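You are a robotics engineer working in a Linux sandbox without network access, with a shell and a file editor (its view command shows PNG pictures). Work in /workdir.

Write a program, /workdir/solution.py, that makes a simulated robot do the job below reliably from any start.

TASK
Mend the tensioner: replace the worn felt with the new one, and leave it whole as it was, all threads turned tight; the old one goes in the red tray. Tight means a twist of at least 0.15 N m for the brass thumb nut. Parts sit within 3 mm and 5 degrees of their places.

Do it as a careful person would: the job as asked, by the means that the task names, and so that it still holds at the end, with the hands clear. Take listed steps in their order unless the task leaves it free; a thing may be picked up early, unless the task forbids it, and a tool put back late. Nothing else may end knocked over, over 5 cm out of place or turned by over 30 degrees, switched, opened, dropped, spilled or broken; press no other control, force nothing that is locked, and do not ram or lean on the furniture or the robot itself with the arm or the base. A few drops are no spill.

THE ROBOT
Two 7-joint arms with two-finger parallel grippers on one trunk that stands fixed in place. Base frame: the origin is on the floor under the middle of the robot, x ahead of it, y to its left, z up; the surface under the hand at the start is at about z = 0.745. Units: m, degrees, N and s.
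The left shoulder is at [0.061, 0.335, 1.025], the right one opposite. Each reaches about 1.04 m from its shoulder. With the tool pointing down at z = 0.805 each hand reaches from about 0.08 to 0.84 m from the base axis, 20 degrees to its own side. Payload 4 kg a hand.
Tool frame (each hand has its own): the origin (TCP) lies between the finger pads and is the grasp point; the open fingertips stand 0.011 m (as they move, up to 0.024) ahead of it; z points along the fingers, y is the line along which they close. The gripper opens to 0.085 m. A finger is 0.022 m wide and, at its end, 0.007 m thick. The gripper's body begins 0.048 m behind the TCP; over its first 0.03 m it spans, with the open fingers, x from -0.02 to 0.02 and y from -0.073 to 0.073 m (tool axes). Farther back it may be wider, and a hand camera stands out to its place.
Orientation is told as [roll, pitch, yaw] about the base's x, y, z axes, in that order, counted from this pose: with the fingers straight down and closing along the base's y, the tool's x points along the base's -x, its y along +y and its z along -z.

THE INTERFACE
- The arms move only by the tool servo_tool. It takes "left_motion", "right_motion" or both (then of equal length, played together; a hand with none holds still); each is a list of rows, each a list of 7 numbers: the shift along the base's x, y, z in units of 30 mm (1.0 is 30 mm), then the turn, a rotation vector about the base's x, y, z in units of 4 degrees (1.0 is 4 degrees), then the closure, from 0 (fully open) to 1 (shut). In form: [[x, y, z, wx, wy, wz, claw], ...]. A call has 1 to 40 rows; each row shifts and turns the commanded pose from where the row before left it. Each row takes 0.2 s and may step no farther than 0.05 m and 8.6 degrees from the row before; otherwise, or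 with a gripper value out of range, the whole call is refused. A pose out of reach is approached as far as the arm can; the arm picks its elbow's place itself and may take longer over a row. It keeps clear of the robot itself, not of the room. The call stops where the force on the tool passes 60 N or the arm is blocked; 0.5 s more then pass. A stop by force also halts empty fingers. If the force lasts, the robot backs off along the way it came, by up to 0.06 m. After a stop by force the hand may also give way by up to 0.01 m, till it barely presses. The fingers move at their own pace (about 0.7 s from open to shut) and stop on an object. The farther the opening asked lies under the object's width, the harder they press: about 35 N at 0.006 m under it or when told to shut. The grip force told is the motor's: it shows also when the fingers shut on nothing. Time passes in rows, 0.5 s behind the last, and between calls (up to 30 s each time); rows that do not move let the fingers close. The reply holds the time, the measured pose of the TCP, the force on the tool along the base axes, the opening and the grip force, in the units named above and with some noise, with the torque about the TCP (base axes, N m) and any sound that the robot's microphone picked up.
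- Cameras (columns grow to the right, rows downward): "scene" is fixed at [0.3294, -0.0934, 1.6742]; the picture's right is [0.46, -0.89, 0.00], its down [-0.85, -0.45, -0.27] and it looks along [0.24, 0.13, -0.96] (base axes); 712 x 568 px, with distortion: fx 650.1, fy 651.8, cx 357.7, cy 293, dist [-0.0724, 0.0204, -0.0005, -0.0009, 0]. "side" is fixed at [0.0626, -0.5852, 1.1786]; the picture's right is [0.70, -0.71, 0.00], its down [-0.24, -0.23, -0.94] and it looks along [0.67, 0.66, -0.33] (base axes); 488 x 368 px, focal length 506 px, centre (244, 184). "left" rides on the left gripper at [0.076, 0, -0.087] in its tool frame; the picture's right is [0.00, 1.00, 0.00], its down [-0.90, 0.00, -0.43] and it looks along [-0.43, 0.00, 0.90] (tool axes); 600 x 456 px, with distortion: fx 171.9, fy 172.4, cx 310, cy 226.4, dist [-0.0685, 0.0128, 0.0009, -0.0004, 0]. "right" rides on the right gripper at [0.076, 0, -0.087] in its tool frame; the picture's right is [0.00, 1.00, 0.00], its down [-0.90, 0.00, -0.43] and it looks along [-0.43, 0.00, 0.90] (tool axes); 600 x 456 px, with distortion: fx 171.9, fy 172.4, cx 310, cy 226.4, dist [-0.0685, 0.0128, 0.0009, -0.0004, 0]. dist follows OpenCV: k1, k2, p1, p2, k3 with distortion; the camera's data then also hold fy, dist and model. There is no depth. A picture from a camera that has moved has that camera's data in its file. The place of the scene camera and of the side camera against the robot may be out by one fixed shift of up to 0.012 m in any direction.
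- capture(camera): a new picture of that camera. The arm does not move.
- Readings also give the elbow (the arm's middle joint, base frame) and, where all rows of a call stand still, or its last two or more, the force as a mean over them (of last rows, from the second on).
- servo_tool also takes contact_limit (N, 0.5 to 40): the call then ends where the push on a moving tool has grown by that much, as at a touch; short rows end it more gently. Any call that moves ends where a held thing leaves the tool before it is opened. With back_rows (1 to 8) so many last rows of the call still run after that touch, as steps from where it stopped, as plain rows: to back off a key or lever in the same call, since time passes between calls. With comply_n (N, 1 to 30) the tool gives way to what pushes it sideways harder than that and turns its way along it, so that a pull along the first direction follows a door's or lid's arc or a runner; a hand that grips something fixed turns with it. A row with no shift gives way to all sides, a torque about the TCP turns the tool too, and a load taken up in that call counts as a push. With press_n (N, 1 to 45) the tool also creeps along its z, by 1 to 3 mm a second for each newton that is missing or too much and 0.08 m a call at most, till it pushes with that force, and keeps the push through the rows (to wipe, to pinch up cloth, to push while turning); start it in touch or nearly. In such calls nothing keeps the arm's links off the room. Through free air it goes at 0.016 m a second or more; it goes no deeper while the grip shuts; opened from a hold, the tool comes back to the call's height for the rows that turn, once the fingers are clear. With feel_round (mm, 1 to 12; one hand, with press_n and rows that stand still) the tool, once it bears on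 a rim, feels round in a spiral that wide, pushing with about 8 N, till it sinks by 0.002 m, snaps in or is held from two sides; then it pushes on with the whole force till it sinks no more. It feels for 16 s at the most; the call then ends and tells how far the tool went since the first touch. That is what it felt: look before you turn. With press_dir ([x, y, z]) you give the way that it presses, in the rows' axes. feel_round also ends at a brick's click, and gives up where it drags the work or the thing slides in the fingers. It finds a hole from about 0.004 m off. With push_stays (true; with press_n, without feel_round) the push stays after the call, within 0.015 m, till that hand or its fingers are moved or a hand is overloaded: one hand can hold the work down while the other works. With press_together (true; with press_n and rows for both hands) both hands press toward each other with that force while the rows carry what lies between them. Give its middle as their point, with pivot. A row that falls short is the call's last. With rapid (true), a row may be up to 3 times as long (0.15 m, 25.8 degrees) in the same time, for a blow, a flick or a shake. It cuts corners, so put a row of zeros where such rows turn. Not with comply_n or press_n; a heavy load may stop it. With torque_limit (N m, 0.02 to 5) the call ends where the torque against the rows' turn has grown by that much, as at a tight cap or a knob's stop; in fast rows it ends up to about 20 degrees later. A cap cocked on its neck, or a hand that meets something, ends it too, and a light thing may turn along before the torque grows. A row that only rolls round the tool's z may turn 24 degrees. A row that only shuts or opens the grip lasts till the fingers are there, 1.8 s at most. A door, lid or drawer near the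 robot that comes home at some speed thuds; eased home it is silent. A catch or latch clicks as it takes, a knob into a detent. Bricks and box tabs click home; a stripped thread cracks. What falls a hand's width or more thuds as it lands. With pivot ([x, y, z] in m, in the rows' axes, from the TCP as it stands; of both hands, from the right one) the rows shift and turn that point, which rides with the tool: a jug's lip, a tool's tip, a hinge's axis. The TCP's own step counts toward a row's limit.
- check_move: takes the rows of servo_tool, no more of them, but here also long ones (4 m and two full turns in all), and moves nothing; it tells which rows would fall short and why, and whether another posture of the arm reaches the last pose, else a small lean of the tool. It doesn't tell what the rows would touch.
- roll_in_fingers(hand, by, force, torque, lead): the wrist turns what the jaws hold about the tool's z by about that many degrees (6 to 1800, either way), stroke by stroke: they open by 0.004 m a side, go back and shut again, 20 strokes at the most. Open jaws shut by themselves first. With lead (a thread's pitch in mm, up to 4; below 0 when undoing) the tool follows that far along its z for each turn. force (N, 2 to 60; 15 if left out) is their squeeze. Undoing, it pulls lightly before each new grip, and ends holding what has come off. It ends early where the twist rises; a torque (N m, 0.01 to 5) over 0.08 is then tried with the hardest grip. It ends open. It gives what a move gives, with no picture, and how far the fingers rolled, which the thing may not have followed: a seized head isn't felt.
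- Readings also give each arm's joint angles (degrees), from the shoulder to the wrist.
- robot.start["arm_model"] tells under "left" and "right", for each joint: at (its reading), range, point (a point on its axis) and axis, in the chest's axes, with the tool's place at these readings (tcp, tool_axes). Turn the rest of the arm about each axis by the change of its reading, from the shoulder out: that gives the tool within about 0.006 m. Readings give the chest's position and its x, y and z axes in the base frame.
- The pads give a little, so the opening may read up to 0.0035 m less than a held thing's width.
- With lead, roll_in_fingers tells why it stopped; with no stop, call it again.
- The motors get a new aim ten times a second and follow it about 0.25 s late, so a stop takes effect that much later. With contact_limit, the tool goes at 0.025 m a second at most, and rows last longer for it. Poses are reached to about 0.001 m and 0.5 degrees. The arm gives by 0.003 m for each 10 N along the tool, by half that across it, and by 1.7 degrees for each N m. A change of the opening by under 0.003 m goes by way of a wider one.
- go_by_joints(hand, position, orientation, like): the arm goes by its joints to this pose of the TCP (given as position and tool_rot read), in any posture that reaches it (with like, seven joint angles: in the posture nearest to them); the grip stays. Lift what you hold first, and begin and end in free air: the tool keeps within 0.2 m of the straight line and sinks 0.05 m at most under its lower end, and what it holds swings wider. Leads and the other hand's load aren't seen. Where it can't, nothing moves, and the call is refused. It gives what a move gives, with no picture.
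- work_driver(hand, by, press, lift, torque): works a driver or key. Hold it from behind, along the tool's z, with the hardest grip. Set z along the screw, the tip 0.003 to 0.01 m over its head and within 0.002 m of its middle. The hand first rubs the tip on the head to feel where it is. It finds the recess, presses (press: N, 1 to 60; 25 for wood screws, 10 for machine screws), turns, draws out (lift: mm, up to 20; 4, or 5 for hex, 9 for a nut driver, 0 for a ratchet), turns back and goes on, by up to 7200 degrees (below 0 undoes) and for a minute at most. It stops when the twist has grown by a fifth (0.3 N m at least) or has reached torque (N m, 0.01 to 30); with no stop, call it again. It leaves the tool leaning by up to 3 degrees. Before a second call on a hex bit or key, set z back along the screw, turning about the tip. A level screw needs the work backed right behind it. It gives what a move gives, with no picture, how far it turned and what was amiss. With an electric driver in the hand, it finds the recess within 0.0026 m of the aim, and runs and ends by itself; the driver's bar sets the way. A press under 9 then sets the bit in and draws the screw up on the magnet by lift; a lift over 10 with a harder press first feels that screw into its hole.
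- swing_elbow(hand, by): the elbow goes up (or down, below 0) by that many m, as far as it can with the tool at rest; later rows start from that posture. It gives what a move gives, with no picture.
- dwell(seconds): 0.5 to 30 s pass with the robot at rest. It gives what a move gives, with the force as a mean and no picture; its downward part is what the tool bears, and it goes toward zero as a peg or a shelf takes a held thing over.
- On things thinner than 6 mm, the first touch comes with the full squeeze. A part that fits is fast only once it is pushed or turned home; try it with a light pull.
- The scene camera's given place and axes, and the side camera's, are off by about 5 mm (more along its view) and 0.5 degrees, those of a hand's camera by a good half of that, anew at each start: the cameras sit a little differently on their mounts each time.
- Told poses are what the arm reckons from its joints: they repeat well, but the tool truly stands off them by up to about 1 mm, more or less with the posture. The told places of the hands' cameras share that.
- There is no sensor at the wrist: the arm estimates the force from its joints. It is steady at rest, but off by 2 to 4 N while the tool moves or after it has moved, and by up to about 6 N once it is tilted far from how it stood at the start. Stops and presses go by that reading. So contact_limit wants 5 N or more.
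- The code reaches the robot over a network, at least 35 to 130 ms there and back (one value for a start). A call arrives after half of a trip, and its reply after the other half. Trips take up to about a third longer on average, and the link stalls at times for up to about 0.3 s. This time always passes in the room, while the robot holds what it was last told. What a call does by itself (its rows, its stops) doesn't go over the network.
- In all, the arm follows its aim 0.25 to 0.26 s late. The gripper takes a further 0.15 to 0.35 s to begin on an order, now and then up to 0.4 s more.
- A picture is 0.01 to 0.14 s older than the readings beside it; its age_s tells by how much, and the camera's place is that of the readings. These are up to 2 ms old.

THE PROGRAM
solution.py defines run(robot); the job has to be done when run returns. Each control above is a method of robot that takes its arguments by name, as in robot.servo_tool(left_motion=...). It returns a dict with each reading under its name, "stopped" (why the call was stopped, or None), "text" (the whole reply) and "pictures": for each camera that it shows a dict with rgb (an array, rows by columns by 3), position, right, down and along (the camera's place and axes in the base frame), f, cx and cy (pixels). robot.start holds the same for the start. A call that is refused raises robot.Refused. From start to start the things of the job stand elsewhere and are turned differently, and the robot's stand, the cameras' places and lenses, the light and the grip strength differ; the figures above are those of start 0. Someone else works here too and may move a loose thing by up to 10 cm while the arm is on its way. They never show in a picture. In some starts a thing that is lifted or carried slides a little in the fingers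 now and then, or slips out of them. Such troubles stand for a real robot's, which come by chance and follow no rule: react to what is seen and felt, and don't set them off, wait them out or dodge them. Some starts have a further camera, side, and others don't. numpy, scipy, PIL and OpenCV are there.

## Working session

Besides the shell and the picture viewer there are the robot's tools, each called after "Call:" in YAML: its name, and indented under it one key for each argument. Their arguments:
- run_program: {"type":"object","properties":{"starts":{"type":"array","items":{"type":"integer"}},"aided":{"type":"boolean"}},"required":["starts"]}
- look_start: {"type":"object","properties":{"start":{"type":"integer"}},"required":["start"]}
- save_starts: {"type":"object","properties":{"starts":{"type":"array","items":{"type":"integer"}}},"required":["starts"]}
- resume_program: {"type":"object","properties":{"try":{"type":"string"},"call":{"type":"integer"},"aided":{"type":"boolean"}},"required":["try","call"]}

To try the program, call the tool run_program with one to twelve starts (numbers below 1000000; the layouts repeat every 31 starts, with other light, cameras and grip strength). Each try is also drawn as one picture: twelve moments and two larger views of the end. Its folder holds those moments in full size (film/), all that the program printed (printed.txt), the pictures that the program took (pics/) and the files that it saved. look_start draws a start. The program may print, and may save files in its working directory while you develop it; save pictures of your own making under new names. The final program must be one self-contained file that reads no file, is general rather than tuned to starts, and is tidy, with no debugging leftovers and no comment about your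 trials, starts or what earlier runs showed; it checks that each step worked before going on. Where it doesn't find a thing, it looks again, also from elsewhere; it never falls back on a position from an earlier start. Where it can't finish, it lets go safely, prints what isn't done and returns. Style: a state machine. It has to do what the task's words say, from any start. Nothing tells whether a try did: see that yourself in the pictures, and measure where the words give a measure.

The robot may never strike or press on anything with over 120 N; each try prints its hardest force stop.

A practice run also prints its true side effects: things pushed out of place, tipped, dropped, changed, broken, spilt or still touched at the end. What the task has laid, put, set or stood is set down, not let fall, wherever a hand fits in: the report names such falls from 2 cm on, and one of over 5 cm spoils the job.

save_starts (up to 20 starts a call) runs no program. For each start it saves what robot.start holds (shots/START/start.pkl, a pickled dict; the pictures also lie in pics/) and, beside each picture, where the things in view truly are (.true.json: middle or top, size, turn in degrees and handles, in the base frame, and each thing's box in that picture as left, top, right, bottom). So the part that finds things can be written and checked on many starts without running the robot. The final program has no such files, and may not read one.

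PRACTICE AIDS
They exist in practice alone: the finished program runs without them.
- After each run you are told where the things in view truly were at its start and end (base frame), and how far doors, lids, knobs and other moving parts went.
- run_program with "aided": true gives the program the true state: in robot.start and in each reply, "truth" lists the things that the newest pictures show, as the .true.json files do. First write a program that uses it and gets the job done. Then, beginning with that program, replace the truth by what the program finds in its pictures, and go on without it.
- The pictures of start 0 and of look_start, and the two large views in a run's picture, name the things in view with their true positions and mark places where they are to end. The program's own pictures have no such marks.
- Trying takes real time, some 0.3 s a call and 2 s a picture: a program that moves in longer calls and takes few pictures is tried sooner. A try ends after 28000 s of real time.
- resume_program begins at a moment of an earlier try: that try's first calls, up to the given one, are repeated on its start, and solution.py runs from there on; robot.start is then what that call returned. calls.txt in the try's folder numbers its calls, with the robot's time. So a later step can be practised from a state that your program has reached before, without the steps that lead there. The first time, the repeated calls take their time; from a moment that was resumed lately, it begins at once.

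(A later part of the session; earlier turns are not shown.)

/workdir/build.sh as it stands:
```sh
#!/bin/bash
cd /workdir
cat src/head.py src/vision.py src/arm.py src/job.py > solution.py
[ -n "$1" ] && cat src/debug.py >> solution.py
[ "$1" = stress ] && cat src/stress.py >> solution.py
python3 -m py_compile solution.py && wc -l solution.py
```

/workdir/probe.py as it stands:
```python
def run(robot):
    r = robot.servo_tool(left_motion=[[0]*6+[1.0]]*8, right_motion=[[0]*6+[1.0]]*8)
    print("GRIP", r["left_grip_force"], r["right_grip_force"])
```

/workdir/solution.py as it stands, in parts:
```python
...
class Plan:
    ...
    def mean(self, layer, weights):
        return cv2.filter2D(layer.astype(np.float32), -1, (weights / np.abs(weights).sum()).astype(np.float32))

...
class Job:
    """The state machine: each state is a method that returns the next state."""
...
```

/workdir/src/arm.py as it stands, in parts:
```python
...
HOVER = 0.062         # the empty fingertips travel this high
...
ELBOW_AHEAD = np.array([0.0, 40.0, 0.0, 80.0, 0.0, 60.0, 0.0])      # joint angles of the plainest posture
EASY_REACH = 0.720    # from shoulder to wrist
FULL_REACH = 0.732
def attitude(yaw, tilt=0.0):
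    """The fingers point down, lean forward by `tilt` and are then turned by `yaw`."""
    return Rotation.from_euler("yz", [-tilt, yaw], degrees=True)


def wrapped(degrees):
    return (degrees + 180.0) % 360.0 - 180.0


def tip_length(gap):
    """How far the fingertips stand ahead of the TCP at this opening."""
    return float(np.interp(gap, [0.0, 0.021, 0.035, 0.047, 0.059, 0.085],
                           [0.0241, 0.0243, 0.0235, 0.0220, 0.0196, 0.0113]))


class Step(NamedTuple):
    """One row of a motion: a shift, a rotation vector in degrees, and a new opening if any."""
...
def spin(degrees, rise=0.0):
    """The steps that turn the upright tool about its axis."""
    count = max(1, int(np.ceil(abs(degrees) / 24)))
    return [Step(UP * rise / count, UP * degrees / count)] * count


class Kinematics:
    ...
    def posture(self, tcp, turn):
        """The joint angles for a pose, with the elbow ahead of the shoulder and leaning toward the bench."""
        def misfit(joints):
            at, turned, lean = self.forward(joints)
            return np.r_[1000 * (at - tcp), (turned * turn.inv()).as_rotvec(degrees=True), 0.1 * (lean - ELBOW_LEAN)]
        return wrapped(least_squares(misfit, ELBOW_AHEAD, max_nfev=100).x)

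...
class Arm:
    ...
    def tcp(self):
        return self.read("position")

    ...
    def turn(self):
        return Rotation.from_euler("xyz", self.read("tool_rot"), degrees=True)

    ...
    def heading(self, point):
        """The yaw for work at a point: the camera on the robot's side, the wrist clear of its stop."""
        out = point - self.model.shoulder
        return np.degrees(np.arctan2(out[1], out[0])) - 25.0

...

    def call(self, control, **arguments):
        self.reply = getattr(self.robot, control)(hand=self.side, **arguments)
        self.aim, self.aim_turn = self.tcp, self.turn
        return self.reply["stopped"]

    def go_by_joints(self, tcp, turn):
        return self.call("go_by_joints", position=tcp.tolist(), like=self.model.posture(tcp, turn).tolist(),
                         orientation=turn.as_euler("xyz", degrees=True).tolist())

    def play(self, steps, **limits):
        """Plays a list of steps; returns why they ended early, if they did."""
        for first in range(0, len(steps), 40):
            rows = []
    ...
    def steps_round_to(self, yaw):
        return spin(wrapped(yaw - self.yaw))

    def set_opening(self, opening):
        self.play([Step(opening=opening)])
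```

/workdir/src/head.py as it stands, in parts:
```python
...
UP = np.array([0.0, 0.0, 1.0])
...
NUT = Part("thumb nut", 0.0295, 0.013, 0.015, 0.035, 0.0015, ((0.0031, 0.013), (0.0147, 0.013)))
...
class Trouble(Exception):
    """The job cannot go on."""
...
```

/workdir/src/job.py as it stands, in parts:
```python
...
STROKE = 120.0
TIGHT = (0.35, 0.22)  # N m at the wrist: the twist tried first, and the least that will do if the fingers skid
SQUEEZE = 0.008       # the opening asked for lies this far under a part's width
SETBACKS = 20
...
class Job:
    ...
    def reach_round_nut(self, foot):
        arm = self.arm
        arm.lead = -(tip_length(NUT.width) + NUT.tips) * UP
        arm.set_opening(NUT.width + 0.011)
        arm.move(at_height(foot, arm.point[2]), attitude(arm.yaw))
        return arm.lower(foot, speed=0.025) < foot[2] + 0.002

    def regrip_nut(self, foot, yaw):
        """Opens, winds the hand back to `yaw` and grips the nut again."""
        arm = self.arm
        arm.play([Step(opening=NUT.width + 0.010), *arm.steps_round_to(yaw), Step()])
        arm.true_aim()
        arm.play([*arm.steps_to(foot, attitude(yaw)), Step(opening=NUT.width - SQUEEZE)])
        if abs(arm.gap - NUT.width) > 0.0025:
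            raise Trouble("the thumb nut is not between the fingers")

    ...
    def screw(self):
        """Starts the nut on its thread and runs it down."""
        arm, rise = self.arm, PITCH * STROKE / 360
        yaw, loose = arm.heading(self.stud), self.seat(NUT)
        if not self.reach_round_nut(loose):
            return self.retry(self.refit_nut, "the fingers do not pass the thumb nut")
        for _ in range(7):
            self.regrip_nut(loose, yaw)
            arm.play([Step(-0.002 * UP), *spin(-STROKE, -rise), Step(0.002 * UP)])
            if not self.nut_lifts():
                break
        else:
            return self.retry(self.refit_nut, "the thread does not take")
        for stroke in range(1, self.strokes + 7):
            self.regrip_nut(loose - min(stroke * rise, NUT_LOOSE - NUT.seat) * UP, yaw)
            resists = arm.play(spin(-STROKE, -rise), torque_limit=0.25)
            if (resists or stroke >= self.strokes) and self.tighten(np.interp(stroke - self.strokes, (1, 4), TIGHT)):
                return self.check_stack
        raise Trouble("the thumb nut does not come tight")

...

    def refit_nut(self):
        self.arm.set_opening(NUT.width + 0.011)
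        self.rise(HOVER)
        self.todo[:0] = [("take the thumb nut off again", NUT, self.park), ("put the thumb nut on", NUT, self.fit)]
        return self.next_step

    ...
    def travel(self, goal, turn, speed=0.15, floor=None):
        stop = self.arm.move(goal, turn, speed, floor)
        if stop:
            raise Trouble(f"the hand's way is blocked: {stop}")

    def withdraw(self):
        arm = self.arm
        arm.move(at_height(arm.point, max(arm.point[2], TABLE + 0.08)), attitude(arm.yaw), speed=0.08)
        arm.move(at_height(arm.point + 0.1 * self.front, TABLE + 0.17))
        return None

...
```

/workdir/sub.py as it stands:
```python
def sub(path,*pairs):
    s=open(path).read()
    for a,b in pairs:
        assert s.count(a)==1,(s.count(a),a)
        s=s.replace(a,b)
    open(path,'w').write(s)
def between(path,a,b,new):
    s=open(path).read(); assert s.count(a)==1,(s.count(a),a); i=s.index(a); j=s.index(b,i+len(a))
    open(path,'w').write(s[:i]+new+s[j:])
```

```bash
cd /workdir && grep -n "roll" runs/029_start167/log.txt | cut -c1-330; grep roll runs/029_start167/calls.txt; tail -2 runs/029_start167/calls.txt; cat runs/029_start167/printed.txt | tail; grep -n "roll" runs/019_start24/log.txt runs/029_start180/log.txt runs/016_start18/log.txt | cut -c1-360; grep -n " 20\.[0-9] el\| 19\.[0-9] el" runs/029_start167/log.txt | tail -5 | cut -c1-220
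```

```text
353:258 458.9 roll_ 0 {'by': 90, 'force': 25, 'torque': 0.35, 'lead': 1.0} p [0.67, 0.1596, 0.8052] r [0.1, 0.2, -77.6] F [0.0, -0.5, 0.4] g 0.0444 0.1 el 0.2 q7 -109.5 ['fingers rolled: 11.0', 'strokes: 2', 'stopped: the twist at the wrist rose to the torque asked for'] nut [0.67, 0.16, 0.786] t0 y89
258 458.9 s roll_in_fingers
264 466.9 s servo_tool
265 469.1 s servo_tool
the pressure disc slipped out; trying again
the thumb nut slipped out; trying again
left 0 setbacks 2
runs/019_start24/log.txt:291:231 426.0 roll_ 0 {'by': 90, 'force': 25, 'torque': 0.35, 'lead': 1.0} p [0.6202, 0.16, 0.8062] r [0.0, 0.0, -156.4] F [0.5, -0.8, 0.0] g 0.0443 0.1 el 0.23 q7 -38.7 ['fingers rolled: 90.0', 'strokes: 3'] nut [0.62, 0.16, 0.786] t0 y-142
runs/019_start24/log.txt:296:236 445.2 roll_ 0 {'by': 90, 'force': 25, 'torque': 0.35, 'lead': 1.0} p [0.6202, 0.1592, 0.8044] r [-0.2, 0.4, -69.6] F [0.8, -1.0, -0.1] g 0.0443 0.0 el 0.15 q7 -107.1 ['fingers rolled: 2.0', 'strokes: 2', 'stopped: the twist at the wrist rose to the torque asked for']
runs/029_start180/log.txt:426:292 562.0 roll_ 0 {'by': 90, 'force': 25, 'torque': 0.35, 'lead': 1.0} p [0.7198, 0.0585, 0.8048] r [0.0, 0.3, -95.4] F [1.3, -0.2, -2.2] g 0.0456 0.1 el 0.14 q7 -99.4 ['fingers rolled: 22.0', 'strokes: 2', 'stopped: the twist at the wrist rose to the torque asked for'] nut [0.72, 0.06, 0.786] t0 y-78
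345:250 432.8 servo 5 {'torque_limit': 0.25} p [0.6701, 0.1595, 0.8056] r [0.0, 0.0, -160.9] F [1.2, 0.0, 1.2] g 0.0288 19.9 el 0.35 q7 -58.0  nut [0.67, 0.16, 0.787] t0 y-116
347:252 437.3 servo 2  p [0.67, 0.1596, 0.8051] r [0.0, 0.2, -40.9] F [0.0, -0.1, 0.0] g 0.0288 19.8 el 0.15 q7 -136.9 
348:253 439.4 servo 5 {'torque_limit': 0.25} p [0.6701, 0.1597, 0.8049] r [0.0, -0.1, -161.1] F [-0.6, -1.4, -0.2] g 0.0288 19.5 el 0.35 q7 -57.8  nut [0.67, 0.16, 0.786] t0 y124
350:255 443.6 servo 2  p [0.6699, 0.1598, 0.8052] r [-0.1, -0.1, -40.9] F [0.2, -0.6, 0.5] g 0.0288 20.3 el 0.15 q7 -136.7 
351:256 444.7 servo 5 {'torque_limit': 0.25} p [0.6699, 0.1598, 0.8051] r [0.0, 0.1, -64.7] F [0.5, 0.3, -0.6] g 0.0288 19.8 el 0.19 q7 -121.0 ['stopped in row 2 (left hand): the torque grew by the amount asked; the comm
```

```bash
cd /workdir && cat > plib.py <<'EOF'
import numpy as np
def wrap(a): return (a + 180) % 360 - 180
class P:
    OPEN, FIRM = 1 - 0.041 / 0.085, 1.0
    def __init__(s, robot):
        s.robot = robot
        s.r = robot.dwell(seconds=0.5)
        s.h = min(("left", "right"), key=lambda h: s.r[f"{h}_position"][2])
        s.aim = s.yaw()
        s.claw = s.OPEN
        t = s.truth()
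        s.c = np.array(t["centre"])
        s.xy = np.array(s.r[f"{s.h}_position"][:2])
        sh = np.array([0.061, 0.335 if s.h == "left" else -0.335])
        s.heading = np.degrees(np.arctan2(*(s.c[:2] - sh)[::-1])) - 25
    def yaw(s): return s.r[f"{s.h}_tool_rot"][2]
    def rows(s, rs, **kw):
        s.r = s.robot.servo_tool(**{f"{s.h}_motion": rs}, **kw)
        s.aim += 4 * sum(r[5] for r in rs)
        if s.r["stopped"]: s.aim = s.yaw(); print("  stopped", s.r["stopped"])
        return s.r
    def t(s, deg, per=24):
        n = max(1, int(np.ceil(abs(deg) / per)))
        return [[0, 0, 0, 0, 0, deg / 4 / n, s.claw]] * n
    def hold(s, claw=None, n=1):
        if claw is not None: s.claw = claw
        return [[0, 0, 0, 0, 0, 0, s.claw]] * n
    def to(s, rel, z=0.8050, dx=0.0):
        s.rows(s.hold(s.OPEN) + s.t(wrap(s.heading + rel - s.yaw())) + s.hold())
        a = np.radians(s.yaw())
        d = (np.r_[s.xy + dx * np.array([np.cos(a), np.sin(a)]), z] - np.array(s.r[f"{s.h}_position"])) / 0.03
        e = -np.array(s.r[f"{s.h}_tool_rot"][:2]) / 4
        s.rows([[*d, *e, 0, s.claw]] + s.hold())
    def truth(s):
        return [x for x in s.robot.capture(camera=s.h)["truth"] if "nut" in x["name"]][0]
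    def nut(s): return s.truth()["yaw"]
    def read(s):
        return (s.r[f"{s.h}_torque"][2] + wrap(s.yaw() - s.aim) / 1.7) / 2
    def sweep(s, n, step=-2.0):
        out = []
        for _ in range(n):
            s.rows(s.t(step)); out.append(s.read())
        return np.array(out)
    def loosen(s, deg, z=0.8050):
        s.to(-80, z); s.rows(s.hold(s.FIRM, 2) + s.t(deg, 10) + s.hold() + s.hold(s.OPEN))
EOF
cat plib.py > probe.py; cat >> probe.py <<'EOF'
def run(robot):
    np.set_printoptions(linewidth=250, precision=2, suppress=True)
    p = P(robot)
    left = p.nut()
    print("as left", left, p.r[f"{p.h}_position"])
    def rel(): return round(wrap(p.nut() - left))
    for rep in range(2):
        p.loosen(35)
        p.to(0); base = p.sweep(16).mean()
        p.rows(p.hold(p.FIRM, 2))
        print("grip", p.r[f"{p.h}_grip_force"])
        for k in range(9):
            v = p.sweep(4) - base
            print(f"  {v.mean():.2f} nut {rel()} gap {p.r[f'{p.h}_finger_gap']}", end=";")
        print()
    for z in (0.8050, 0.8010, 0.7965):
        for per, rapid in ((2, False), (8, False), (24, False), (70, True)):
            out = []
            for rep in range(2):
                p.loosen(22 + 7 * rep)
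                p.to(0, z)
                p.rows(p.hold(p.FIRM, 2))
                g = p.r[f"{p.h}_grip_force"]
                p.rows(p.t(-78 if per < 24 else -140, per), **({"rapid": True} if rapid and 0 else {})) if not rapid else p.rows(p.t(-125, 25), rapid=True)
                p.rows(p.hold(p.OPEN))
                out.append(rel())
            print("z", z, "per row", per, "grip", g, "->", out)
EOF
cp probe.py solution.py
```

```text
(no output)
```

Call:
resume_program:
  try: "029_start167"
  call: 258
  aided: true

```text
start 167: the program crashed; ended at 759 s after 250 calls; force stops 0; side effects: none; picture: runs/050_start167/film.png
truly, at the start (base frame, m): new felt middle [0.583, 0.422, 0.766], turned -99.0 degrees; sprung pressure disc middle [0.67, 0.16, 0.772], turned -90.0 degrees; brass thumb nut middle [0.67, 0.16, 0.786], turned -90.0 degrees; worn felt middle [0.67, 0.16, 0.762], turned -90.0 degrees; scrap dish top [0.571, 0.222, 0.749], turned -91.0 degrees; felt holder middle [0.583, 0.422, 0.759], turned -99.0 degrees; red tray middle [0.571, 0.222, 0.755], turned -91.0 degrees
truly, at the end (base frame, m): new felt middle [0.671, 0.16, 0.762], turned -124.0 degrees; sprung pressure disc middle [0.67, 0.16, 0.772], turned -78.0 degrees; brass thumb nut middle [0.67, 0.16, 0.786], turned 79.0 degrees; worn felt middle [0.57, 0.228, 0.752], turned -81.0 degrees; scrap dish top [0.566, 0.229, 0.749], turned -90.0 degrees; red tray middle [0.566, 0.229, 0.755], turned -90.0 degrees; tensioner leaflet middle [0.862, 0.132, 0.878], turned -78.0 degrees; felt holder middle [0.583, 0.422, 0.759], turned -99.0 degrees; tester power slider middle [0.565, -0.37, 0.783], slid to 0.0 (shut 0.0, open 0.018); coil turns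 tester middle [0.615, -0.293, 0.802], turned 0.0 degrees; blue test button middle [0.639, -0.37, 0.776], slid to -0.0 (shut 0.0, open 0.003)
truly, parts that move: tester power slider slides from 0 (shut) to 18 (open) mm: 0 at the start, 0 to 0 on the way, 0 at the end; blue test button slides from 0 (shut) to 3 (open) mm: -0 at the start, -0 to -0 on the way, -0 at the end
as left 89.0 [0.67, 0.1594, 0.8048]
grip 24.6
  0.15 nut 13 gap 0.03;  0.12 nut 13 gap 0.0292;  0.17 nut 9 gap 0.0288;  0.25 nut 3 gap 0.0292;  0.28 nut -1 gap 0.0296;  0.23 nut -2 gap 0.03;  0.21 nut -2 gap 0.0296;  0.02 nut -2 gap 0.0292;  0.31 nut -3 gap 0.0296;
grip 24.8
  0.17 nut -3 gap 0.0292;  0.32 nut -4 gap 0.0296;  0.18 nut -5 gap 0.03;  0.09 nut -5 gap 0.0296;  0.14 nut -5 gap 0.0292;  0.32 nut -6 gap 0.0296;  0.20 nut -6 gap 0.03;  0.09 nut -6 gap 0.0296;  0.20 nut -6 gap 0.0292;
z 0.805 per row 2 grip 24.9 -> [-7, -8]
z 0.805 per row 8 grip 25.0 -> [-8, -8]
z 0.805 per row 24 grip 24.7 -> [-8, -9]
z 0.805 per row 70 grip 24.6 -> [-9, -9]
z 0.801 per row 2 grip 24.9 -> [-9, -10]
z 0.801 per row 8 grip 25.0 -> [-10, -10]
Traceback (most recent call last):
  File "solution.py", line 66, in run
    p.to(0, z)
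    ~~~~^^^^^^
  File "solution.py", line 33, in to
    s.rows([[*d, *e, 0, s.claw]] + s.hold())
    ~~~~~~^^^^^^^^^^^^^^^^^^^^^^^^^^^^^^^^^^
  File "solution.py", line 18, in rows
    s.r = s.robot.servo_tool(**{f"{s.h}_motion": rs}, **kw)
          ~~~~~~~~~~~~~~~~~~^^^^^^^^^^^^^^^^^^^^^^^^^^^^^^^
Refused: row 1 steps farther than a row can; nothing moved
```

```bash
cd /workdir && cp final_041.py solution.py && cat runs/$(ls runs | tail -1)/printed.txt
```

```text
as left 89.0 [0.67, 0.1594, 0.8048]
grip 24.6
  0.15 nut 13 gap 0.03;  0.12 nut 13 gap 0.0292;  0.17 nut 9 gap 0.0288;  0.25 nut 3 gap 0.0292;  0.28 nut -1 gap 0.0296;  0.23 nut -2 gap 0.03;  0.21 nut -2 gap 0.0296;  0.02 nut -2 gap 0.0292;  0.31 nut -3 gap 0.0296;
grip 24.8
  0.17 nut -3 gap 0.0292;  0.32 nut -4 gap 0.0296;  0.18 nut -5 gap 0.03;  0.09 nut -5 gap 0.0296;  0.14 nut -5 gap 0.0292;  0.32 nut -6 gap 0.0296;  0.20 nut -6 gap 0.03;  0.09 nut -6 gap 0.0296;  0.20 nut -6 gap 0.0292;
z 0.805 per row 2 grip 24.9 -> [-7, -8]
z 0.805 per row 8 grip 25.0 -> [-8, -8]
z 0.805 per row 24 grip 24.7 -> [-8, -9]
z 0.805 per row 70 grip 24.6 -> [-9, -9]
z 0.801 per row 2 grip 24.9 -> [-9, -10]
z 0.801 per row 8 grip 25.0 -> [-10, -10]
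Traceback (most recent call last):
  File "solution.py", line 66, in run
    p.to(0, z)
    ~~~~^^^^^^
  File "solution.py", line 33, in to
    s.rows([[*d, *e, 0, s.claw]] + s.hold())
    ~~~~~~^^^^^^^^^^^^^^^^^^^^^^^^^^^^^^^^^^
  File "solution.py", line 18, in rows
    s.r = s.robot.servo_tool(**{f"{s.h}_motion": rs}, **kw)
          ~~~~~~~~~~~~~~~~~~^^^^^^^^^^^^^^^^^^^^^^^^^^^^^^^
Refused: row 1 steps farther than a row can; nothing moved
```

```bash
cd /workdir && cp -r src src_041 && cat sub.py && python3 - <<'EOF'
import glob, re, numpy as np
rows = []
for f in sorted(glob.glob("runs/0[23]*/log.txt")):
    L = open(f).read().split("\n")
    try: i = next(k for k, l in enumerate(L) if l.startswith("== unscrew"))
    except StopIteration: continue
    j = next((k for k in range(i + 1, len(L)) if L[k].startswith("==")), len(L))
    seg = L[i:j]
    strokes = [l for l in seg if " servo 5 " in l]
    if not strokes: continue
    m = re.search(r"nut \[[^\]]*\] t\d+ y(-?\d+)", strokes[0])
    g = re.search(r" g [\d.]+ ([\d.]+) el", strokes[0])
    y0 = re.search(r"nut \[[^\]]*\] t\d+ y(-?\d+)", "\n".join(L[:i]))
    if m and y0: rows.append((float(g.group(1)), (int(m.group(1)) - int(y0.group(1))) % 360, len(strokes), f.split("/")[1]))
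rows.sort()
print(len(rows)); print([r[:3] for r in rows])
EOF
```

```text
def sub(path,*pairs):
    s=open(path).read()
    for a,b in pairs:
        assert s.count(a)==1,(s.count(a),a)
        s=s.replace(a,b)
    open(path,'w').write(s)
def between(path,a,b,new):
    s=open(path).read(); assert s.count(a)==1,(s.count(a),a); i=s.index(a); j=s.index(b,i+len(a))
    open(path,'w').write(s[:i]+new+s[j:])
48
[(17.9, 119, 19), (18.7, 119, 19), (19.0, 122, 18), (19.9, 119, 19), (21.7, 123, 18), (22.4, 120, 18), (22.7, 120, 19), (23.1, 120, 18), (23.1, 122, 18), (23.7, 122, 18), (24.0, 119, 19), (24.1, 119, 19), (24.1, 122, 18), (24.2, 119, 19), (24.4, 120, 18), (25.3, 121, 18), (25.7, 120, 19), (25.9, 120, 18), (25.9, 120, 18), (26.3, 120, 19), (27.1, 121, 18), (27.3, 120, 18), (27.5, 115, 19), (28.0, 119, 19), (28.7, 120, 19), (29.3, 120, 18), (30.1, 121, 18), (30.3, 119, 19), (30.4, 119, 19), (31.4, 121, 18), (32.2, 120, 19), (32.2, 121, 18), (32.3, 121, 18), (32.4, 120, 18), (32.7, 120, 19), (32.8, 120, 19), (33.0, 120, 19), (33.2, 122, 18), (36.0, 120, 19), (36.3, 120, 19), (38.3, 121, 18), (38.7, 120, 19), (39.2, 120, 18), (39.3, 120, 19), (39.3, 120, 19), (39.3, 120, 19), (40.4, 120, 19), (41.2, 122, 18)]
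```

```bash
cd /workdir && sed -n 60,120p src/debug.py; grep -n "def set_opening" -A3 src/arm.py; grep -n "\.call(" src/*.py
```

```text
    globals()['print']=quiet
    job=Job(spy); spy.job=job
    try: job.run()
    except Exception:
        spy.w(_tb.format_exc()); pr('CRASH',_tb.format_exc()[-300:])
    pr('left',len(job.todo),'setbacks',job.setbacks)
197:    def set_opening(self, opening):
198-        self.play([Step(opening=opening)])
199-
200-
src/arm.py:139:        return self.call("go_by_joints", position=tcp.tolist(), like=self.model.posture(tcp, turn).tolist(),
src/job.py:272:        stop = arm.call("roll_in_fingers", by=90, force=25, torque=float(torque), lead=1000 * PITCH)
```

```bash
cd /workdir && cat > e5.py <<'EOF'
from sub import *
sub('src/arm.py',
('''EASY_REACH = 0.720 ''', '''WRIST_GIVE = 1.7      # degrees for each N m
EASY_REACH = 0.720 '''),
('''    def call(self, control, **arguments):
        self.reply = getattr(self.robot, control)(hand=self.side, **arguments)
        self.aim, self.aim_turn = self.tcp, self.turn
        return self.reply["stopped"]

    def go_by_joints(self, tcp, turn):
        return self.call("go_by_joints", position=tcp.tolist(), like=self.model.posture(tcp, turn).tolist(),
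                         orientation=turn.as_euler("xyz", degrees=True).tolist())
''', '''    def go_by_joints(self, tcp, turn):
        self.reply = self.robot.go_by_joints(hand=self.side, position=tcp.tolist(),
                                             orientation=turn.as_euler("xyz", degrees=True).tolist(),
                                             like=self.model.posture(tcp, turn).tolist())
        self.aim, self.aim_turn = self.tcp, self.turn
        return self.reply["stopped"]
'''),
('''        self.play([Step(opening=opening)])
''', '''        self.play([Step(opening=opening)])

    def feel_twists(self, count):
        """Turns the tool clockwise in small steps; the twist after each, from the motors and from the wrist's give."""
        twists = []
        for _ in range(count):
            self.play(spin(-2))
            give = (self.turn * self.aim_turn.inv()).as_rotvec(degrees=True)[2]
            twists.append((self.read("torque")[2] + give / WRIST_GIVE) / 2)
        return np.array(twists)
'''))
sub('src/job.py',
('''TIGHT = (0.35, 0.22)  # N m at the wrist: the twist tried first, and the least that will do if the fingers skid
''', '''TIGHT = 0.19          # N m: the twist asked for, and twice the error of its reading
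'''))
between('src/job.py', '''            resists = arm.play(spin(-STROKE, -rise), torque_limit=0.25)''', '''    def refit_nut(self):''',
'''            arm.play(spin(-STROKE, -rise))
            if stroke >= self.strokes and all(self.tighten() > TIGHT for _ in range(2)):
                return self.check_stack
        raise Trouble("the thumb nut does not come tight")

    def tighten(self):
        """Turns the nut with the hardest grip; returns its greatest twist, over that of the same turn with open fingers."""
        arm = self.arm
        wind_back = [Step(opening=NUT.width + 0.010), *arm.steps_round_to(arm.heading(self.stud)), Step()]
        arm.play(wind_back)
        idle = arm.feel_twists(20).mean()
        arm.play([*arm.steps_round_to(arm.heading(self.stud)), Step(), Step(opening=0)])
        twist = np.convolve(arm.feel_twists(24), np.ones(4) / 4, "valid").max() - idle
        arm.set_opening(NUT.width + 0.010)
        print(f"the thumb nut takes a twist of {twist:.2f} N m")
        return twist

''')
sub('src/job.py', ('''        wind_back = [Step(opening=NUT.width + 0.010), *arm.steps_round_to(arm.heading(self.stud)), Step()]
        arm.play(wind_back)
        idle = arm.feel_twists(20).mean()
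        arm.play([*arm.steps_round_to(arm.heading(self.stud)), Step(), Step(opening=0)])
''', '''        arm.play([Step(opening=NUT.width + 0.010), *arm.steps_round_to(yaw), Step()])
        idle = arm.feel_twists(20).mean()
        arm.play([*arm.steps_round_to(yaw), Step(), Step(opening=0)])
'''), ('''        """Turns the nut with the hardest grip; returns its greatest twist, over that of the same turn with open fingers."""
        arm = self.arm
''', '''        """Turns the nut with the hardest grip; returns the greatest twist, less that of the same turn made open."""
        arm, yaw = self.arm, self.arm.heading(self.stud)
'''))
EOF
python3 e5.py && cat >> src/debug.py <<'EOF'
    if not job.todo and job.arm:
        # independent check: does a long skid with the hardest grip still move the nut?
        def yaw():
            return [t['yaw'] for t in robot.capture(camera=job.arm.side)['truth'] if 'nut' in t['name']][0]
        a=job.arm; h=a.heading(job.stud)
        a.lead=-tip_length(0.03)*UP; a.opening=0.05
        job.travel(job.stud+(HOVER+0.02)*UP, attitude(h))
        job.reach_round_nut(job.stud+NUT.seat*UP)
        y0=yaw()
        a.play([Step(opening=0),Step()]+spin(-120)+[Step(opening=0.041)])
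        pr('AFTER grip',spy.grip if hasattr(spy,'__dict__') and 'grip' in spy.__dict__ else '','further skid moves the nut by',wrapped(yaw()-y0))
        job.withdraw()
EOF
python3 - <<'EOF'
from sub import *
sub('/workdir/src/debug.py', ('''        a.play([Step(opening=0),Step()]+spin(-120)+[Step(opening=0.041)])
        pr('AFTER grip',spy.grip if hasattr(spy,'__dict__') and 'grip' in spy.__dict__ else '','further''', '''        a.play([Step(opening=0),Step()]); g=float(a.read('grip_force'))
        a.play(spin(-120)+[Step(opening=0.041)])
        pr('AFTER grip',g,'further'''))
EOF
./build.sh debug && sed -n '/    def screw(self)/,/    def check_stack/p' solution.py; awk 'length>120' src/head.py src/vision.py src/arm.py src/job.py
```

```text
1417 solution.py
    def screw(self):
        """Starts the nut on its thread and runs it down."""
        arm, rise = self.arm, PITCH * STROKE / 360
        yaw, loose = arm.heading(self.stud), self.seat(NUT)
        if not self.reach_round_nut(loose):
            return self.retry(self.refit_nut, "the fingers do not pass the thumb nut")
        for _ in range(7):
            self.regrip_nut(loose, yaw)
            arm.play([Step(-0.002 * UP), *spin(-STROKE, -rise), Step(0.002 * UP)])
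            if not self.nut_lifts():
                break
        else:
            return self.retry(self.refit_nut, "the thread does not take")
        for stroke in range(1, self.strokes + 7):
            self.regrip_nut(loose - min(stroke * rise, NUT_LOOSE - NUT.seat) * UP, yaw)
            arm.play(spin(-STROKE, -rise))
            if stroke >= self.strokes and all(self.tighten() > TIGHT for _ in range(2)):
                return self.check_stack
        raise Trouble("the thumb nut does not come tight")

    def tighten(self):
        """Turns the nut with the hardest grip; returns the greatest twist, less that of the same turn made open."""
        arm, yaw = self.arm, self.arm.heading(self.stud)
        arm.play([Step(opening=NUT.width + 0.010), *arm.steps_round_to(yaw), Step()])
        idle = arm.feel_twists(20).mean()
        arm.play([*arm.steps_round_to(yaw), Step(), Step(opening=0)])
        twist = np.convolve(arm.feel_twists(24), np.ones(4) / 4, "valid").max() - idle
        arm.set_opening(NUT.width + 0.010)
        print(f"the thumb nut takes a twist of {twist:.2f} N m")
        return twist

    def refit_nut(self):
        self.arm.set_opening(NUT.width + 0.011)
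        self.rise(HOVER)
        self.todo[:0] = [("take the thumb nut off again", NUT, self.park), ("put the thumb nut on", NUT, self.fit)]
        return self.next_step

    def check_stack(self):
```

```bash
cd /workdir && python3 - <<'EOF'
s = open('solution.py').read()
s = s.replace("    job=Job(spy); spy.job=job\n", '''    _rg=Job.regrip_nut; cnt=[0]
    def rg(self,foot,yaw):
        if spy.state=='screw':
            cnt[0]+=1
            if cnt[0] in (4,8,12):
                pr('CONTROL (free nut):',end=' '); self.tighten()
        return _rg(self,foot,yaw)
    Job.regrip_nut=rg
    job=Job(spy); spy.job=job
''')
open('solution.py','w').write(s)
EOF
python3 -m py_compile solution.py
```

```text
(no output)
```

Call:
run_program:
  starts: [167,24,180,10,48,169]
  aided: true

```text
start 167: the program ran to its end; ended at 619 s after 473 calls; force stops 0; side effects: none; picture: runs/051_start167/film.png
truly, at the start (base frame, m): new felt middle [0.583, 0.422, 0.766], turned -99.0 degrees; sprung pressure disc middle [0.67, 0.16, 0.772], turned -90.0 degrees; brass thumb nut middle [0.67, 0.16, 0.786], turned -90.0 degrees; worn felt middle [0.67, 0.16, 0.762], turned -90.0 degrees; scrap dish top [0.571, 0.222, 0.749], turned -91.0 degrees; felt holder middle [0.583, 0.422, 0.759], turned -99.0 degrees; red tray middle [0.571, 0.222, 0.755], turned -91.0 degrees
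truly, at the end (base frame, m): new felt middle [0.67, 0.161, 0.762], turned -124.0 degrees; sprung pressure disc middle [0.67, 0.16, 0.772], turned -89.0 degrees; brass thumb nut middle [0.67, 0.16, 0.786], turned -119.0 degrees; worn felt middle [0.568, 0.223, 0.752], turned -85.0 degrees; scrap dish top [0.571, 0.222, 0.749], turned -91.0 degrees; red tray middle [0.571, 0.222, 0.755], turned -91.0 degrees; tensioner leaflet middle [0.862, 0.132, 0.878], turned -78.0 degrees; felt holder middle [0.583, 0.422, 0.759], turned -99.0 degrees; tester power slider middle [0.565, -0.37, 0.783], slid to 0.0 (shut 0.0, open 0.018); coil turns tester middle [0.615, -0.293, 0.802], turned 0.0 degrees; blue test button middle [0.639, -0.37, 0.776], slid to -0.0 (shut 0.0, open 0.003)
truly, parts that move: tester power slider slides from 0 (shut) to 18 (open) mm: 0 at the start, 0 to 0 on the way, 0 at the end; blue test button slides from 0 (shut) to 3 (open) mm: -0 at the start, -0 to -0 on the way, -0 at the end
CONTROL (free nut): the thumb nut takes a twist of 0.07 N m
CONTROL (free nut): the thumb nut takes a twist of 0.03 N m
CONTROL (free nut): the thumb nut takes a twist of 0.07 N m
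the thumb nut takes a twist of 0.33 N m
the thumb nut takes a twist of 0.38 N m
left 0 setbacks 0
AFTER grip 25.0 further skid moves the nut by -1.0

start 24: the program ran to its end; ended at 643 s after 492 calls; force stops 0; side effects: none; picture: runs/051_start24/film.png
truly, at the start (base frame, m): new felt middle [0.608, 0.331, 0.766], turned -126.0 degrees; sprung pressure disc middle [0.62, 0.16, 0.772], turned -90.0 degrees; brass thumb nut middle [0.62, 0.16, 0.786], turned -90.0 degrees; worn felt middle [0.62, 0.16, 0.762], turned -90.0 degrees; scrap dish top [0.57, -0.07, 0.749], turned -90.0 degrees; red tray middle [0.57, -0.07, 0.755], turned -90.0 degrees; coil turns tester middle [0.565, -0.293, 0.802], turned 0.0 degrees; tester power slider middle [0.515, -0.37, 0.783], slid to 0.0 (shut 0.0, open 0.018); felt holder middle [0.608, 0.331, 0.759], turned -126.0 degrees; blue test button middle [0.589, -0.37, 0.776], slid to -0.0 (shut 0.0, open 0.003); tensioner leaflet middle [0.797, 0.143, 0.878], turned -93.0 degrees
truly, at the end (base frame, m): new felt middle [0.62, 0.16, 0.762], turned -147.0 degrees; sprung pressure disc middle [0.62, 0.16, 0.772], turned -89.0 degrees; brass thumb nut middle [0.62, 0.16, 0.786], turned 16.0 degrees; worn felt middle [0.571, -0.068, 0.752], turned -110.0 degrees; scrap dish top [0.57, -0.07, 0.749], turned -90.0 degrees; felt holder middle [0.608, 0.33, 0.759], turned -126.0 degrees; tensioner leaflet middle [0.797, 0.143, 0.878], turned -93.0 degrees; red tray middle [0.57, -0.07, 0.755], turned -90.0 degrees; tester power slider middle [0.515, -0.37, 0.783], slid to 0.0 (shut 0.0, open 0.018); coil turns tester middle [0.565, -0.293, 0.802], turned 0.0 degrees; blue test button middle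 [0.589, -0.37, 0.776], slid to -0.0 (shut 0.0, open 0.003)
truly, parts that move: tester power slider slides from 0 (shut) to 18 (open) mm: 0 at the start, 0 to 0 on the way, 0 at the end; blue test button slides from 0 (shut) to 3 (open) mm: -0 at the start, -0 to -0 on the way, -0 at the end
the new felt slipped out; trying again
the thumb nut slipped out; trying again
CONTROL (free nut): the thumb nut takes a twist of 0.06 N m
CONTROL (free nut): the thumb nut takes a twist of 0.06 N m
CONTROL (free nut): the thumb nut takes a twist of 0.04 N m
the thumb nut takes a twist of 0.35 N m
the thumb nut takes a twist of 0.33 N m
left 0 setbacks 2
AFTER grip 26.7 further skid moves the nut by 0.0

start 180: the program ran to its end; ended at 758 s after 525 calls; force stops 0; side effects: none; picture: runs/051_start180/film.png
truly, at the start (base frame, m): new felt middle [0.74, 0.27, 0.766], turned -112.0 degrees; sprung pressure disc middle [0.72, 0.06, 0.772], turned -90.0 degrees; brass thumb nut middle [0.72, 0.06, 0.786], turned -90.0 degrees; worn felt middle [0.72, 0.06, 0.762], turned -90.0 degrees; scrap dish top [0.623, 0.047, 0.749], turned 107.0 degrees; coil turns tester middle [0.665, -0.393, 0.802], turned 0.0 degrees; red tray middle [0.623, 0.047, 0.755], turned 107.0 degrees
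truly, at the end (base frame, m): new felt middle [0.72, 0.06, 0.762], turned -129.0 degrees; sprung pressure disc middle [0.72, 0.06, 0.772], turned -91.0 degrees; brass thumb nut middle [0.72, 0.06, 0.786], turned -97.0 degrees; worn felt middle [0.622, 0.051, 0.752], turned -95.0 degrees; scrap dish top [0.623, 0.047, 0.749], turned 107.0 degrees; red tray middle [0.623, 0.047, 0.755], turned 107.0 degrees; felt holder middle [0.74, 0.27, 0.759], turned -112.0 degrees; tensioner leaflet middle [0.951, 0.143, 0.878], turned -94.0 degrees; tester power slider middle [0.615, -0.47, 0.783], slid to 0.0 (shut 0.0, open 0.018); coil turns tester middle [0.665, -0.393, 0.802], turned 0.0 degrees
truly, parts that move: tester power slider slides from 0 (shut) to 18 (open) mm: 0 at the start, 0 to 0 on the way, 0 at the end
the thumb nut slipped out; trying again
the thumb nut lies upside down; trying again
CONTROL (free nut): the thumb nut takes a twist of 0.09 N m
CONTROL (free nut): the thumb nut takes a twist of 0.04 N m
CONTROL (free nut): the thumb nut takes a twist of 0.11 N m
the thumb nut takes a twist of 0.34 N m
the thumb nut takes a twist of 0.38 N m
left 0 setbacks 2
AFTER grip 27.6 further skid moves the nut by 0.0

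start 10: the program ran to its end; ended at 708 s after 504 calls; force stops 0; side effects: none; picture: runs/051_start10/film.png
truly, at the start (base frame, m): new felt middle [0.571, 0.222, 0.766], turned -85.0 degrees; sprung pressure disc middle [0.67, 0.01, 0.772], turned -90.0 degrees; brass thumb nut middle [0.67, 0.01, 0.786], turned -90.0 degrees; worn felt middle [0.67, 0.01, 0.762], turned -90.0 degrees; scrap dish top [0.62, -0.22, 0.749], turned -90.0 degrees; coil turns tester middle [0.615, -0.442, 0.802], turned 0.0 degrees; felt holder middle [0.571, 0.222, 0.759], turned -85.0 degrees; tester power slider middle [0.565, -0.52, 0.783], slid to 0.0 (shut 0.0, open 0.018); red tray middle [0.62, -0.22, 0.755], turned -90.0 degrees; blue test button middle [0.639, -0.52, 0.776], slid to -0.0 (shut 0.0, open 0.003); tensioner leaflet middle [0.846, 0.053, 0.878], turned -96.0 degrees
truly, at the end (base frame, m): new felt middle [0.671, 0.01, 0.762], turned -101.0 degrees; sprung pressure disc middle [0.67, 0.011, 0.772], turned 24.0 degrees; brass thumb nut middle [0.67, 0.01, 0.786], turned -44.0 degrees; worn felt middle [0.621, -0.212, 0.752], turned -127.0 degrees; scrap dish top [0.62, -0.22, 0.749], turned -90.0 degrees; felt holder middle [0.571, 0.222, 0.759], turned -85.0 degrees; tensioner leaflet middle [0.846, 0.053, 0.878], turned -96.0 degrees; red tray middle [0.62, -0.22, 0.755], turned -90.0 degrees; tester power slider middle [0.565, -0.52, 0.783], slid to 0.0 (shut 0.0, open 0.018); coil turns tester middle [0.615, -0.442, 0.802], turned 0.0 degrees; blue test button middle [0.639, -0.52, 0.776], slid to -0.0 (shut 0.0, open 0.003)
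truly, parts that move: tester power slider slides from 0 (shut) to 18 (open) mm: 0 at the start, 0 to 0 on the way, 0 at the end; blue test button slides from 0 (shut) to 3 (open) mm: -0 at the start, -0 to -0 on the way, -0 at the end
the thumb nut slipped out; trying again
the pressure disc slipped out; trying again
CONTROL (free nut): the thumb nut takes a twist of 0.06 N m
CONTROL (free nut): the thumb nut takes a twist of 0.06 N m
CONTROL (free nut): the thumb nut takes a twist of 0.06 N m
the thumb nut takes a twist of 0.54 N m
the thumb nut takes a twist of 0.56 N m
left 0 setbacks 2
AFTER grip 44.6 further skid moves the nut by 0.0

start 48: the program ran to its end; ended at 657 s after 475 calls; force stops 0; side effects: none; picture: runs/051_start48/film.png
truly, at the start (base frame, m): new felt middle [0.646, 0.344, 0.766], turned -111.0 degrees; sprung pressure disc middle [0.72, 0.16, 0.772], turned -90.0 degrees; brass thumb nut middle [0.72, 0.16, 0.786], turned -90.0 degrees; scrap dish top [0.67, -0.07, 0.749], turned -90.0 degrees; felt holder middle [0.646, 0.344, 0.759], turned -111.0 degrees; coil turns tester middle [0.665, -0.293, 0.802], turned 0.0 degrees; red tray middle [0.67, -0.07, 0.755], turned -90.0 degrees; tester power slider middle [0.615, -0.37, 0.783], slid to 0.0 (shut 0.0, open 0.018)
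truly, at the end (base frame, m): new felt middle [0.721, 0.159, 0.762], turned -126.0 degrees; sprung pressure disc middle [0.72, 0.16, 0.772], turned -90.0 degrees; brass thumb nut middle [0.72, 0.16, 0.786], turned -127.0 degrees; worn felt middle [0.67, -0.07, 0.752], turned -107.0 degrees; scrap dish top [0.67, -0.07, 0.749], turned -90.0 degrees; felt holder middle [0.646, 0.344, 0.759], turned -111.0 degrees; red tray middle [0.67, -0.07, 0.755], turned -90.0 degrees; tensioner leaflet middle [0.912, 0.198, 0.878], turned -75.0 degrees; tester power slider middle [0.615, -0.37, 0.783], slid to 0.0 (shut 0.0, open 0.018)
truly, parts that move: tester power slider slides from 0 (shut) to 18 (open) mm: 0 at the start, 0 to 0 on the way, 0 at the end; blue test button slides from 0 (shut) to 3 (open) mm: -0 at the start, -0 to -0 on the way, -0 at the end
CONTROL (free nut): the thumb nut takes a twist of 0.02 N m
CONTROL (free nut): the thumb nut takes a twist of 0.04 N m
CONTROL (free nut): the thumb nut takes a twist of 0.05 N m
the thumb nut takes a twist of 0.48 N m
the thumb nut takes a twist of 0.52 N m
left 0 setbacks 0
AFTER grip 43.0 further skid moves the nut by 0.0

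start 169: the program ran to its end; ended at 670 s after 483 calls; force stops 0; side effects: none; picture: runs/051_start169/film.png
truly, at the start (base frame, m): new felt middle [0.605, 0.216, 0.766], turned -81.0 degrees; sprung pressure disc middle [0.72, 0.06, 0.772], turned -90.0 degrees; brass thumb nut middle [0.72, 0.06, 0.786], turned -90.0 degrees; worn felt middle [0.72, 0.06, 0.762], turned -90.0 degrees; scrap dish top [0.622, 0.045, 0.749], turned -128.0 degrees; red tray middle [0.622, 0.045, 0.755], turned -128.0 degrees; felt holder middle [0.605, 0.216, 0.759], turned -81.0 degrees; coil turns tester middle [0.665, -0.393, 0.802], turned 0.0 degrees
truly, at the end (base frame, m): new felt middle [0.72, 0.06, 0.762], turned -93.0 degrees; sprung pressure disc middle [0.72, 0.06, 0.772], turned -91.0 degrees; brass thumb nut middle [0.72, 0.06, 0.786], turned -17.0 degrees; worn felt middle [0.621, 0.048, 0.752], turned -95.0 degrees; scrap dish top [0.622, 0.045, 0.749], turned -128.0 degrees; red tray middle [0.622, 0.045, 0.755], turned -128.0 degrees; felt holder middle [0.605, 0.216, 0.759], turned -81.0 degrees; tensioner leaflet middle [0.883, 0.089, 0.878], turned -85.0 degrees; tester power slider middle [0.615, -0.47, 0.783], slid to 0.0 (shut 0.0, open 0.018); coil turns tester middle [0.665, -0.393, 0.802], turned 0.0 degrees
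truly, parts that move: tester power slider slides from 0 (shut) to 18 (open) mm: 0 at the start, 0 to 0 on the way, 0 at the end
CONTROL (free nut): the thumb nut takes a twist of 0.08 N m
CONTROL (free nut): the thumb nut takes a twist of 0.04 N m
CONTROL (free nut): the thumb nut takes a twist of 0.02 N m
the thumb nut takes a twist of 0.59 N m
the thumb nut takes a twist of 0.54 N m
left 0 setbacks 0
AFTER grip 41.6 further skid moves the nut by 0.0
```

```bash
cd /workdir && cp final_041.py solution.py; for d in $(ls -d runs/051_*); do echo "== $d"; cat $d/printed.txt; grep -i -c "crack" $d/log.txt; done
```

```text
== runs/051_start10
the thumb nut slipped out; trying again
the pressure disc slipped out; trying again
CONTROL (free nut): the thumb nut takes a twist of 0.06 N m
CONTROL (free nut): the thumb nut takes a twist of 0.06 N m
CONTROL (free nut): the thumb nut takes a twist of 0.06 N m
the thumb nut takes a twist of 0.54 N m
the thumb nut takes a twist of 0.56 N m
left 0 setbacks 2
AFTER grip 44.6 further skid moves the nut by 0.0
0
== runs/051_start167
CONTROL (free nut): the thumb nut takes a twist of 0.07 N m
CONTROL (free nut): the thumb nut takes a twist of 0.03 N m
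CONTROL (free nut): the thumb nut takes a twist of 0.07 N m
the thumb nut takes a twist of 0.33 N m
the thumb nut takes a twist of 0.38 N m
left 0 setbacks 0
AFTER grip 25.0 further skid moves the nut by -1.0
0
== runs/051_start169
CONTROL (free nut): the thumb nut takes a twist of 0.08 N m
CONTROL (free nut): the thumb nut takes a twist of 0.04 N m
CONTROL (free nut): the thumb nut takes a twist of 0.02 N m
the thumb nut takes a twist of 0.59 N m
the thumb nut takes a twist of 0.54 N m
left 0 setbacks 0
AFTER grip 41.6 further skid moves the nut by 0.0
0
== runs/051_start180
the thumb nut slipped out; trying again
the thumb nut lies upside down; trying again
CONTROL (free nut): the thumb nut takes a twist of 0.09 N m
CONTROL (free nut): the thumb nut takes a twist of 0.04 N m
CONTROL (free nut): the thumb nut takes a twist of 0.11 N m
the thumb nut takes a twist of 0.34 N m
the thumb nut takes a twist of 0.38 N m
left 0 setbacks 2
AFTER grip 27.6 further skid moves the nut by 0.0
0
== runs/051_start24
the new felt slipped out; trying again
the thumb nut slipped out; trying again
CONTROL (free nut): the thumb nut takes a twist of 0.06 N m
CONTROL (free nut): the thumb nut takes a twist of 0.06 N m
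CONTROL (free nut): the thumb nut takes a twist of 0.04 N m
the thumb nut takes a twist of 0.35 N m
the thumb nut takes a twist of 0.33 N m
left 0 setbacks 2
AFTER grip 26.7 further skid moves the nut by 0.0
0
== runs/051_start48
CONTROL (free nut): the thumb nut takes a twist of 0.02 N m
CONTROL (free nut): the thumb nut takes a twist of 0.04 N m
CONTROL (free nut): the thumb nut takes a twist of 0.05 N m
the thumb nut takes a twist of 0.48 N m
the thumb nut takes a twist of 0.52 N m
left 0 setbacks 0
AFTER grip 43.0 further skid moves the nut by 0.0
0
```

```bash
cd /workdir && ./build.sh && cp solution.py final_052.py && md5sum solution.py && grep -n -i "truth\|debug\|open(\|roll_in\|\.call(" solution.py; python3 -m pyflakes solution.py 2>/dev/null; diff final_041.py solution.py
```

```text
1339 solution.py
64259bdfece7297d9f926fe2030b8e1d  solution.py
369a370
> WRIST_GIVE = 1.7      # degrees for each N m
496,497c497,500
<     def call(self, control, **arguments):
<         self.reply = getattr(self.robot, control)(hand=self.side, **arguments)
---
>     def go_by_joints(self, tcp, turn):
>         self.reply = self.robot.go_by_joints(hand=self.side, position=tcp.tolist(),
>                                              orientation=turn.as_euler("xyz", degrees=True).tolist(),
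>                                              like=self.model.posture(tcp, turn).tolist())
501,504d503
<     def go_by_joints(self, tcp, turn):
<         return self.call("go_by_joints", position=tcp.tolist(), like=self.model.posture(tcp, turn).tolist(),
<                          orientation=turn.as_euler("xyz", degrees=True).tolist())
< 
562a562,570
>     def feel_twists(self, count):
>         """Turns the tool clockwise in small steps; the twist after each, from the motors and from the wrist's give."""
>         twists = []
>         for _ in range(count):
>             self.play(spin(-2))
>             give = (self.turn * self.aim_turn.inv()).as_rotvec(degrees=True)[2]
>             twists.append((self.read("torque")[2] + give / WRIST_GIVE) / 2)
>         return np.array(twists)
> 
573c581
< TIGHT = (0.35, 0.22)  # N m at the wrist: the twist tried first, and the least that will do if the fingers skid
---
> TIGHT = 0.19          # N m: the twist asked for, and twice the error of its reading
827,828c835,836
<             resists = arm.play(spin(-STROKE, -rise), torque_limit=0.25)
<             if (resists or stroke >= self.strokes) and self.tighten(np.interp(stroke - self.strokes, (1, 4), TIGHT)):
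---
>             arm.play(spin(-STROKE, -rise))
>             if stroke >= self.strokes and all(self.tighten() > TIGHT for _ in range(2)):
832,836c840,849
<     def tighten(self, torque):
<         arm = self.arm
<         arm.play([Step(opening=NUT.width + 0.010), *arm.steps_round_to(arm.heading(self.stud) - 20)])
<         stop = arm.call("roll_in_fingers", by=90, force=25, torque=float(torque), lead=1000 * PITCH)
<         return "torque asked" in (stop or "")
---
>     def tighten(self):
>         """Turns the nut with the hardest grip; returns the greatest twist, less that of the same turn made open."""
>         arm, yaw = self.arm, self.arm.heading(self.stud)
>         arm.play([Step(opening=NUT.width + 0.010), *arm.steps_round_to(yaw), Step()])
>         idle = arm.feel_twists(20).mean()
>         arm.play([*arm.steps_round_to(yaw), Step(), Step(opening=0)])
>         twist = np.convolve(arm.feel_twists(24), np.ones(4) / 4, "valid").max() - idle
>         arm.set_opening(NUT.width + 0.010)
>         print(f"the thumb nut takes a twist of {twist:.2f} N m")
>         return twist
```

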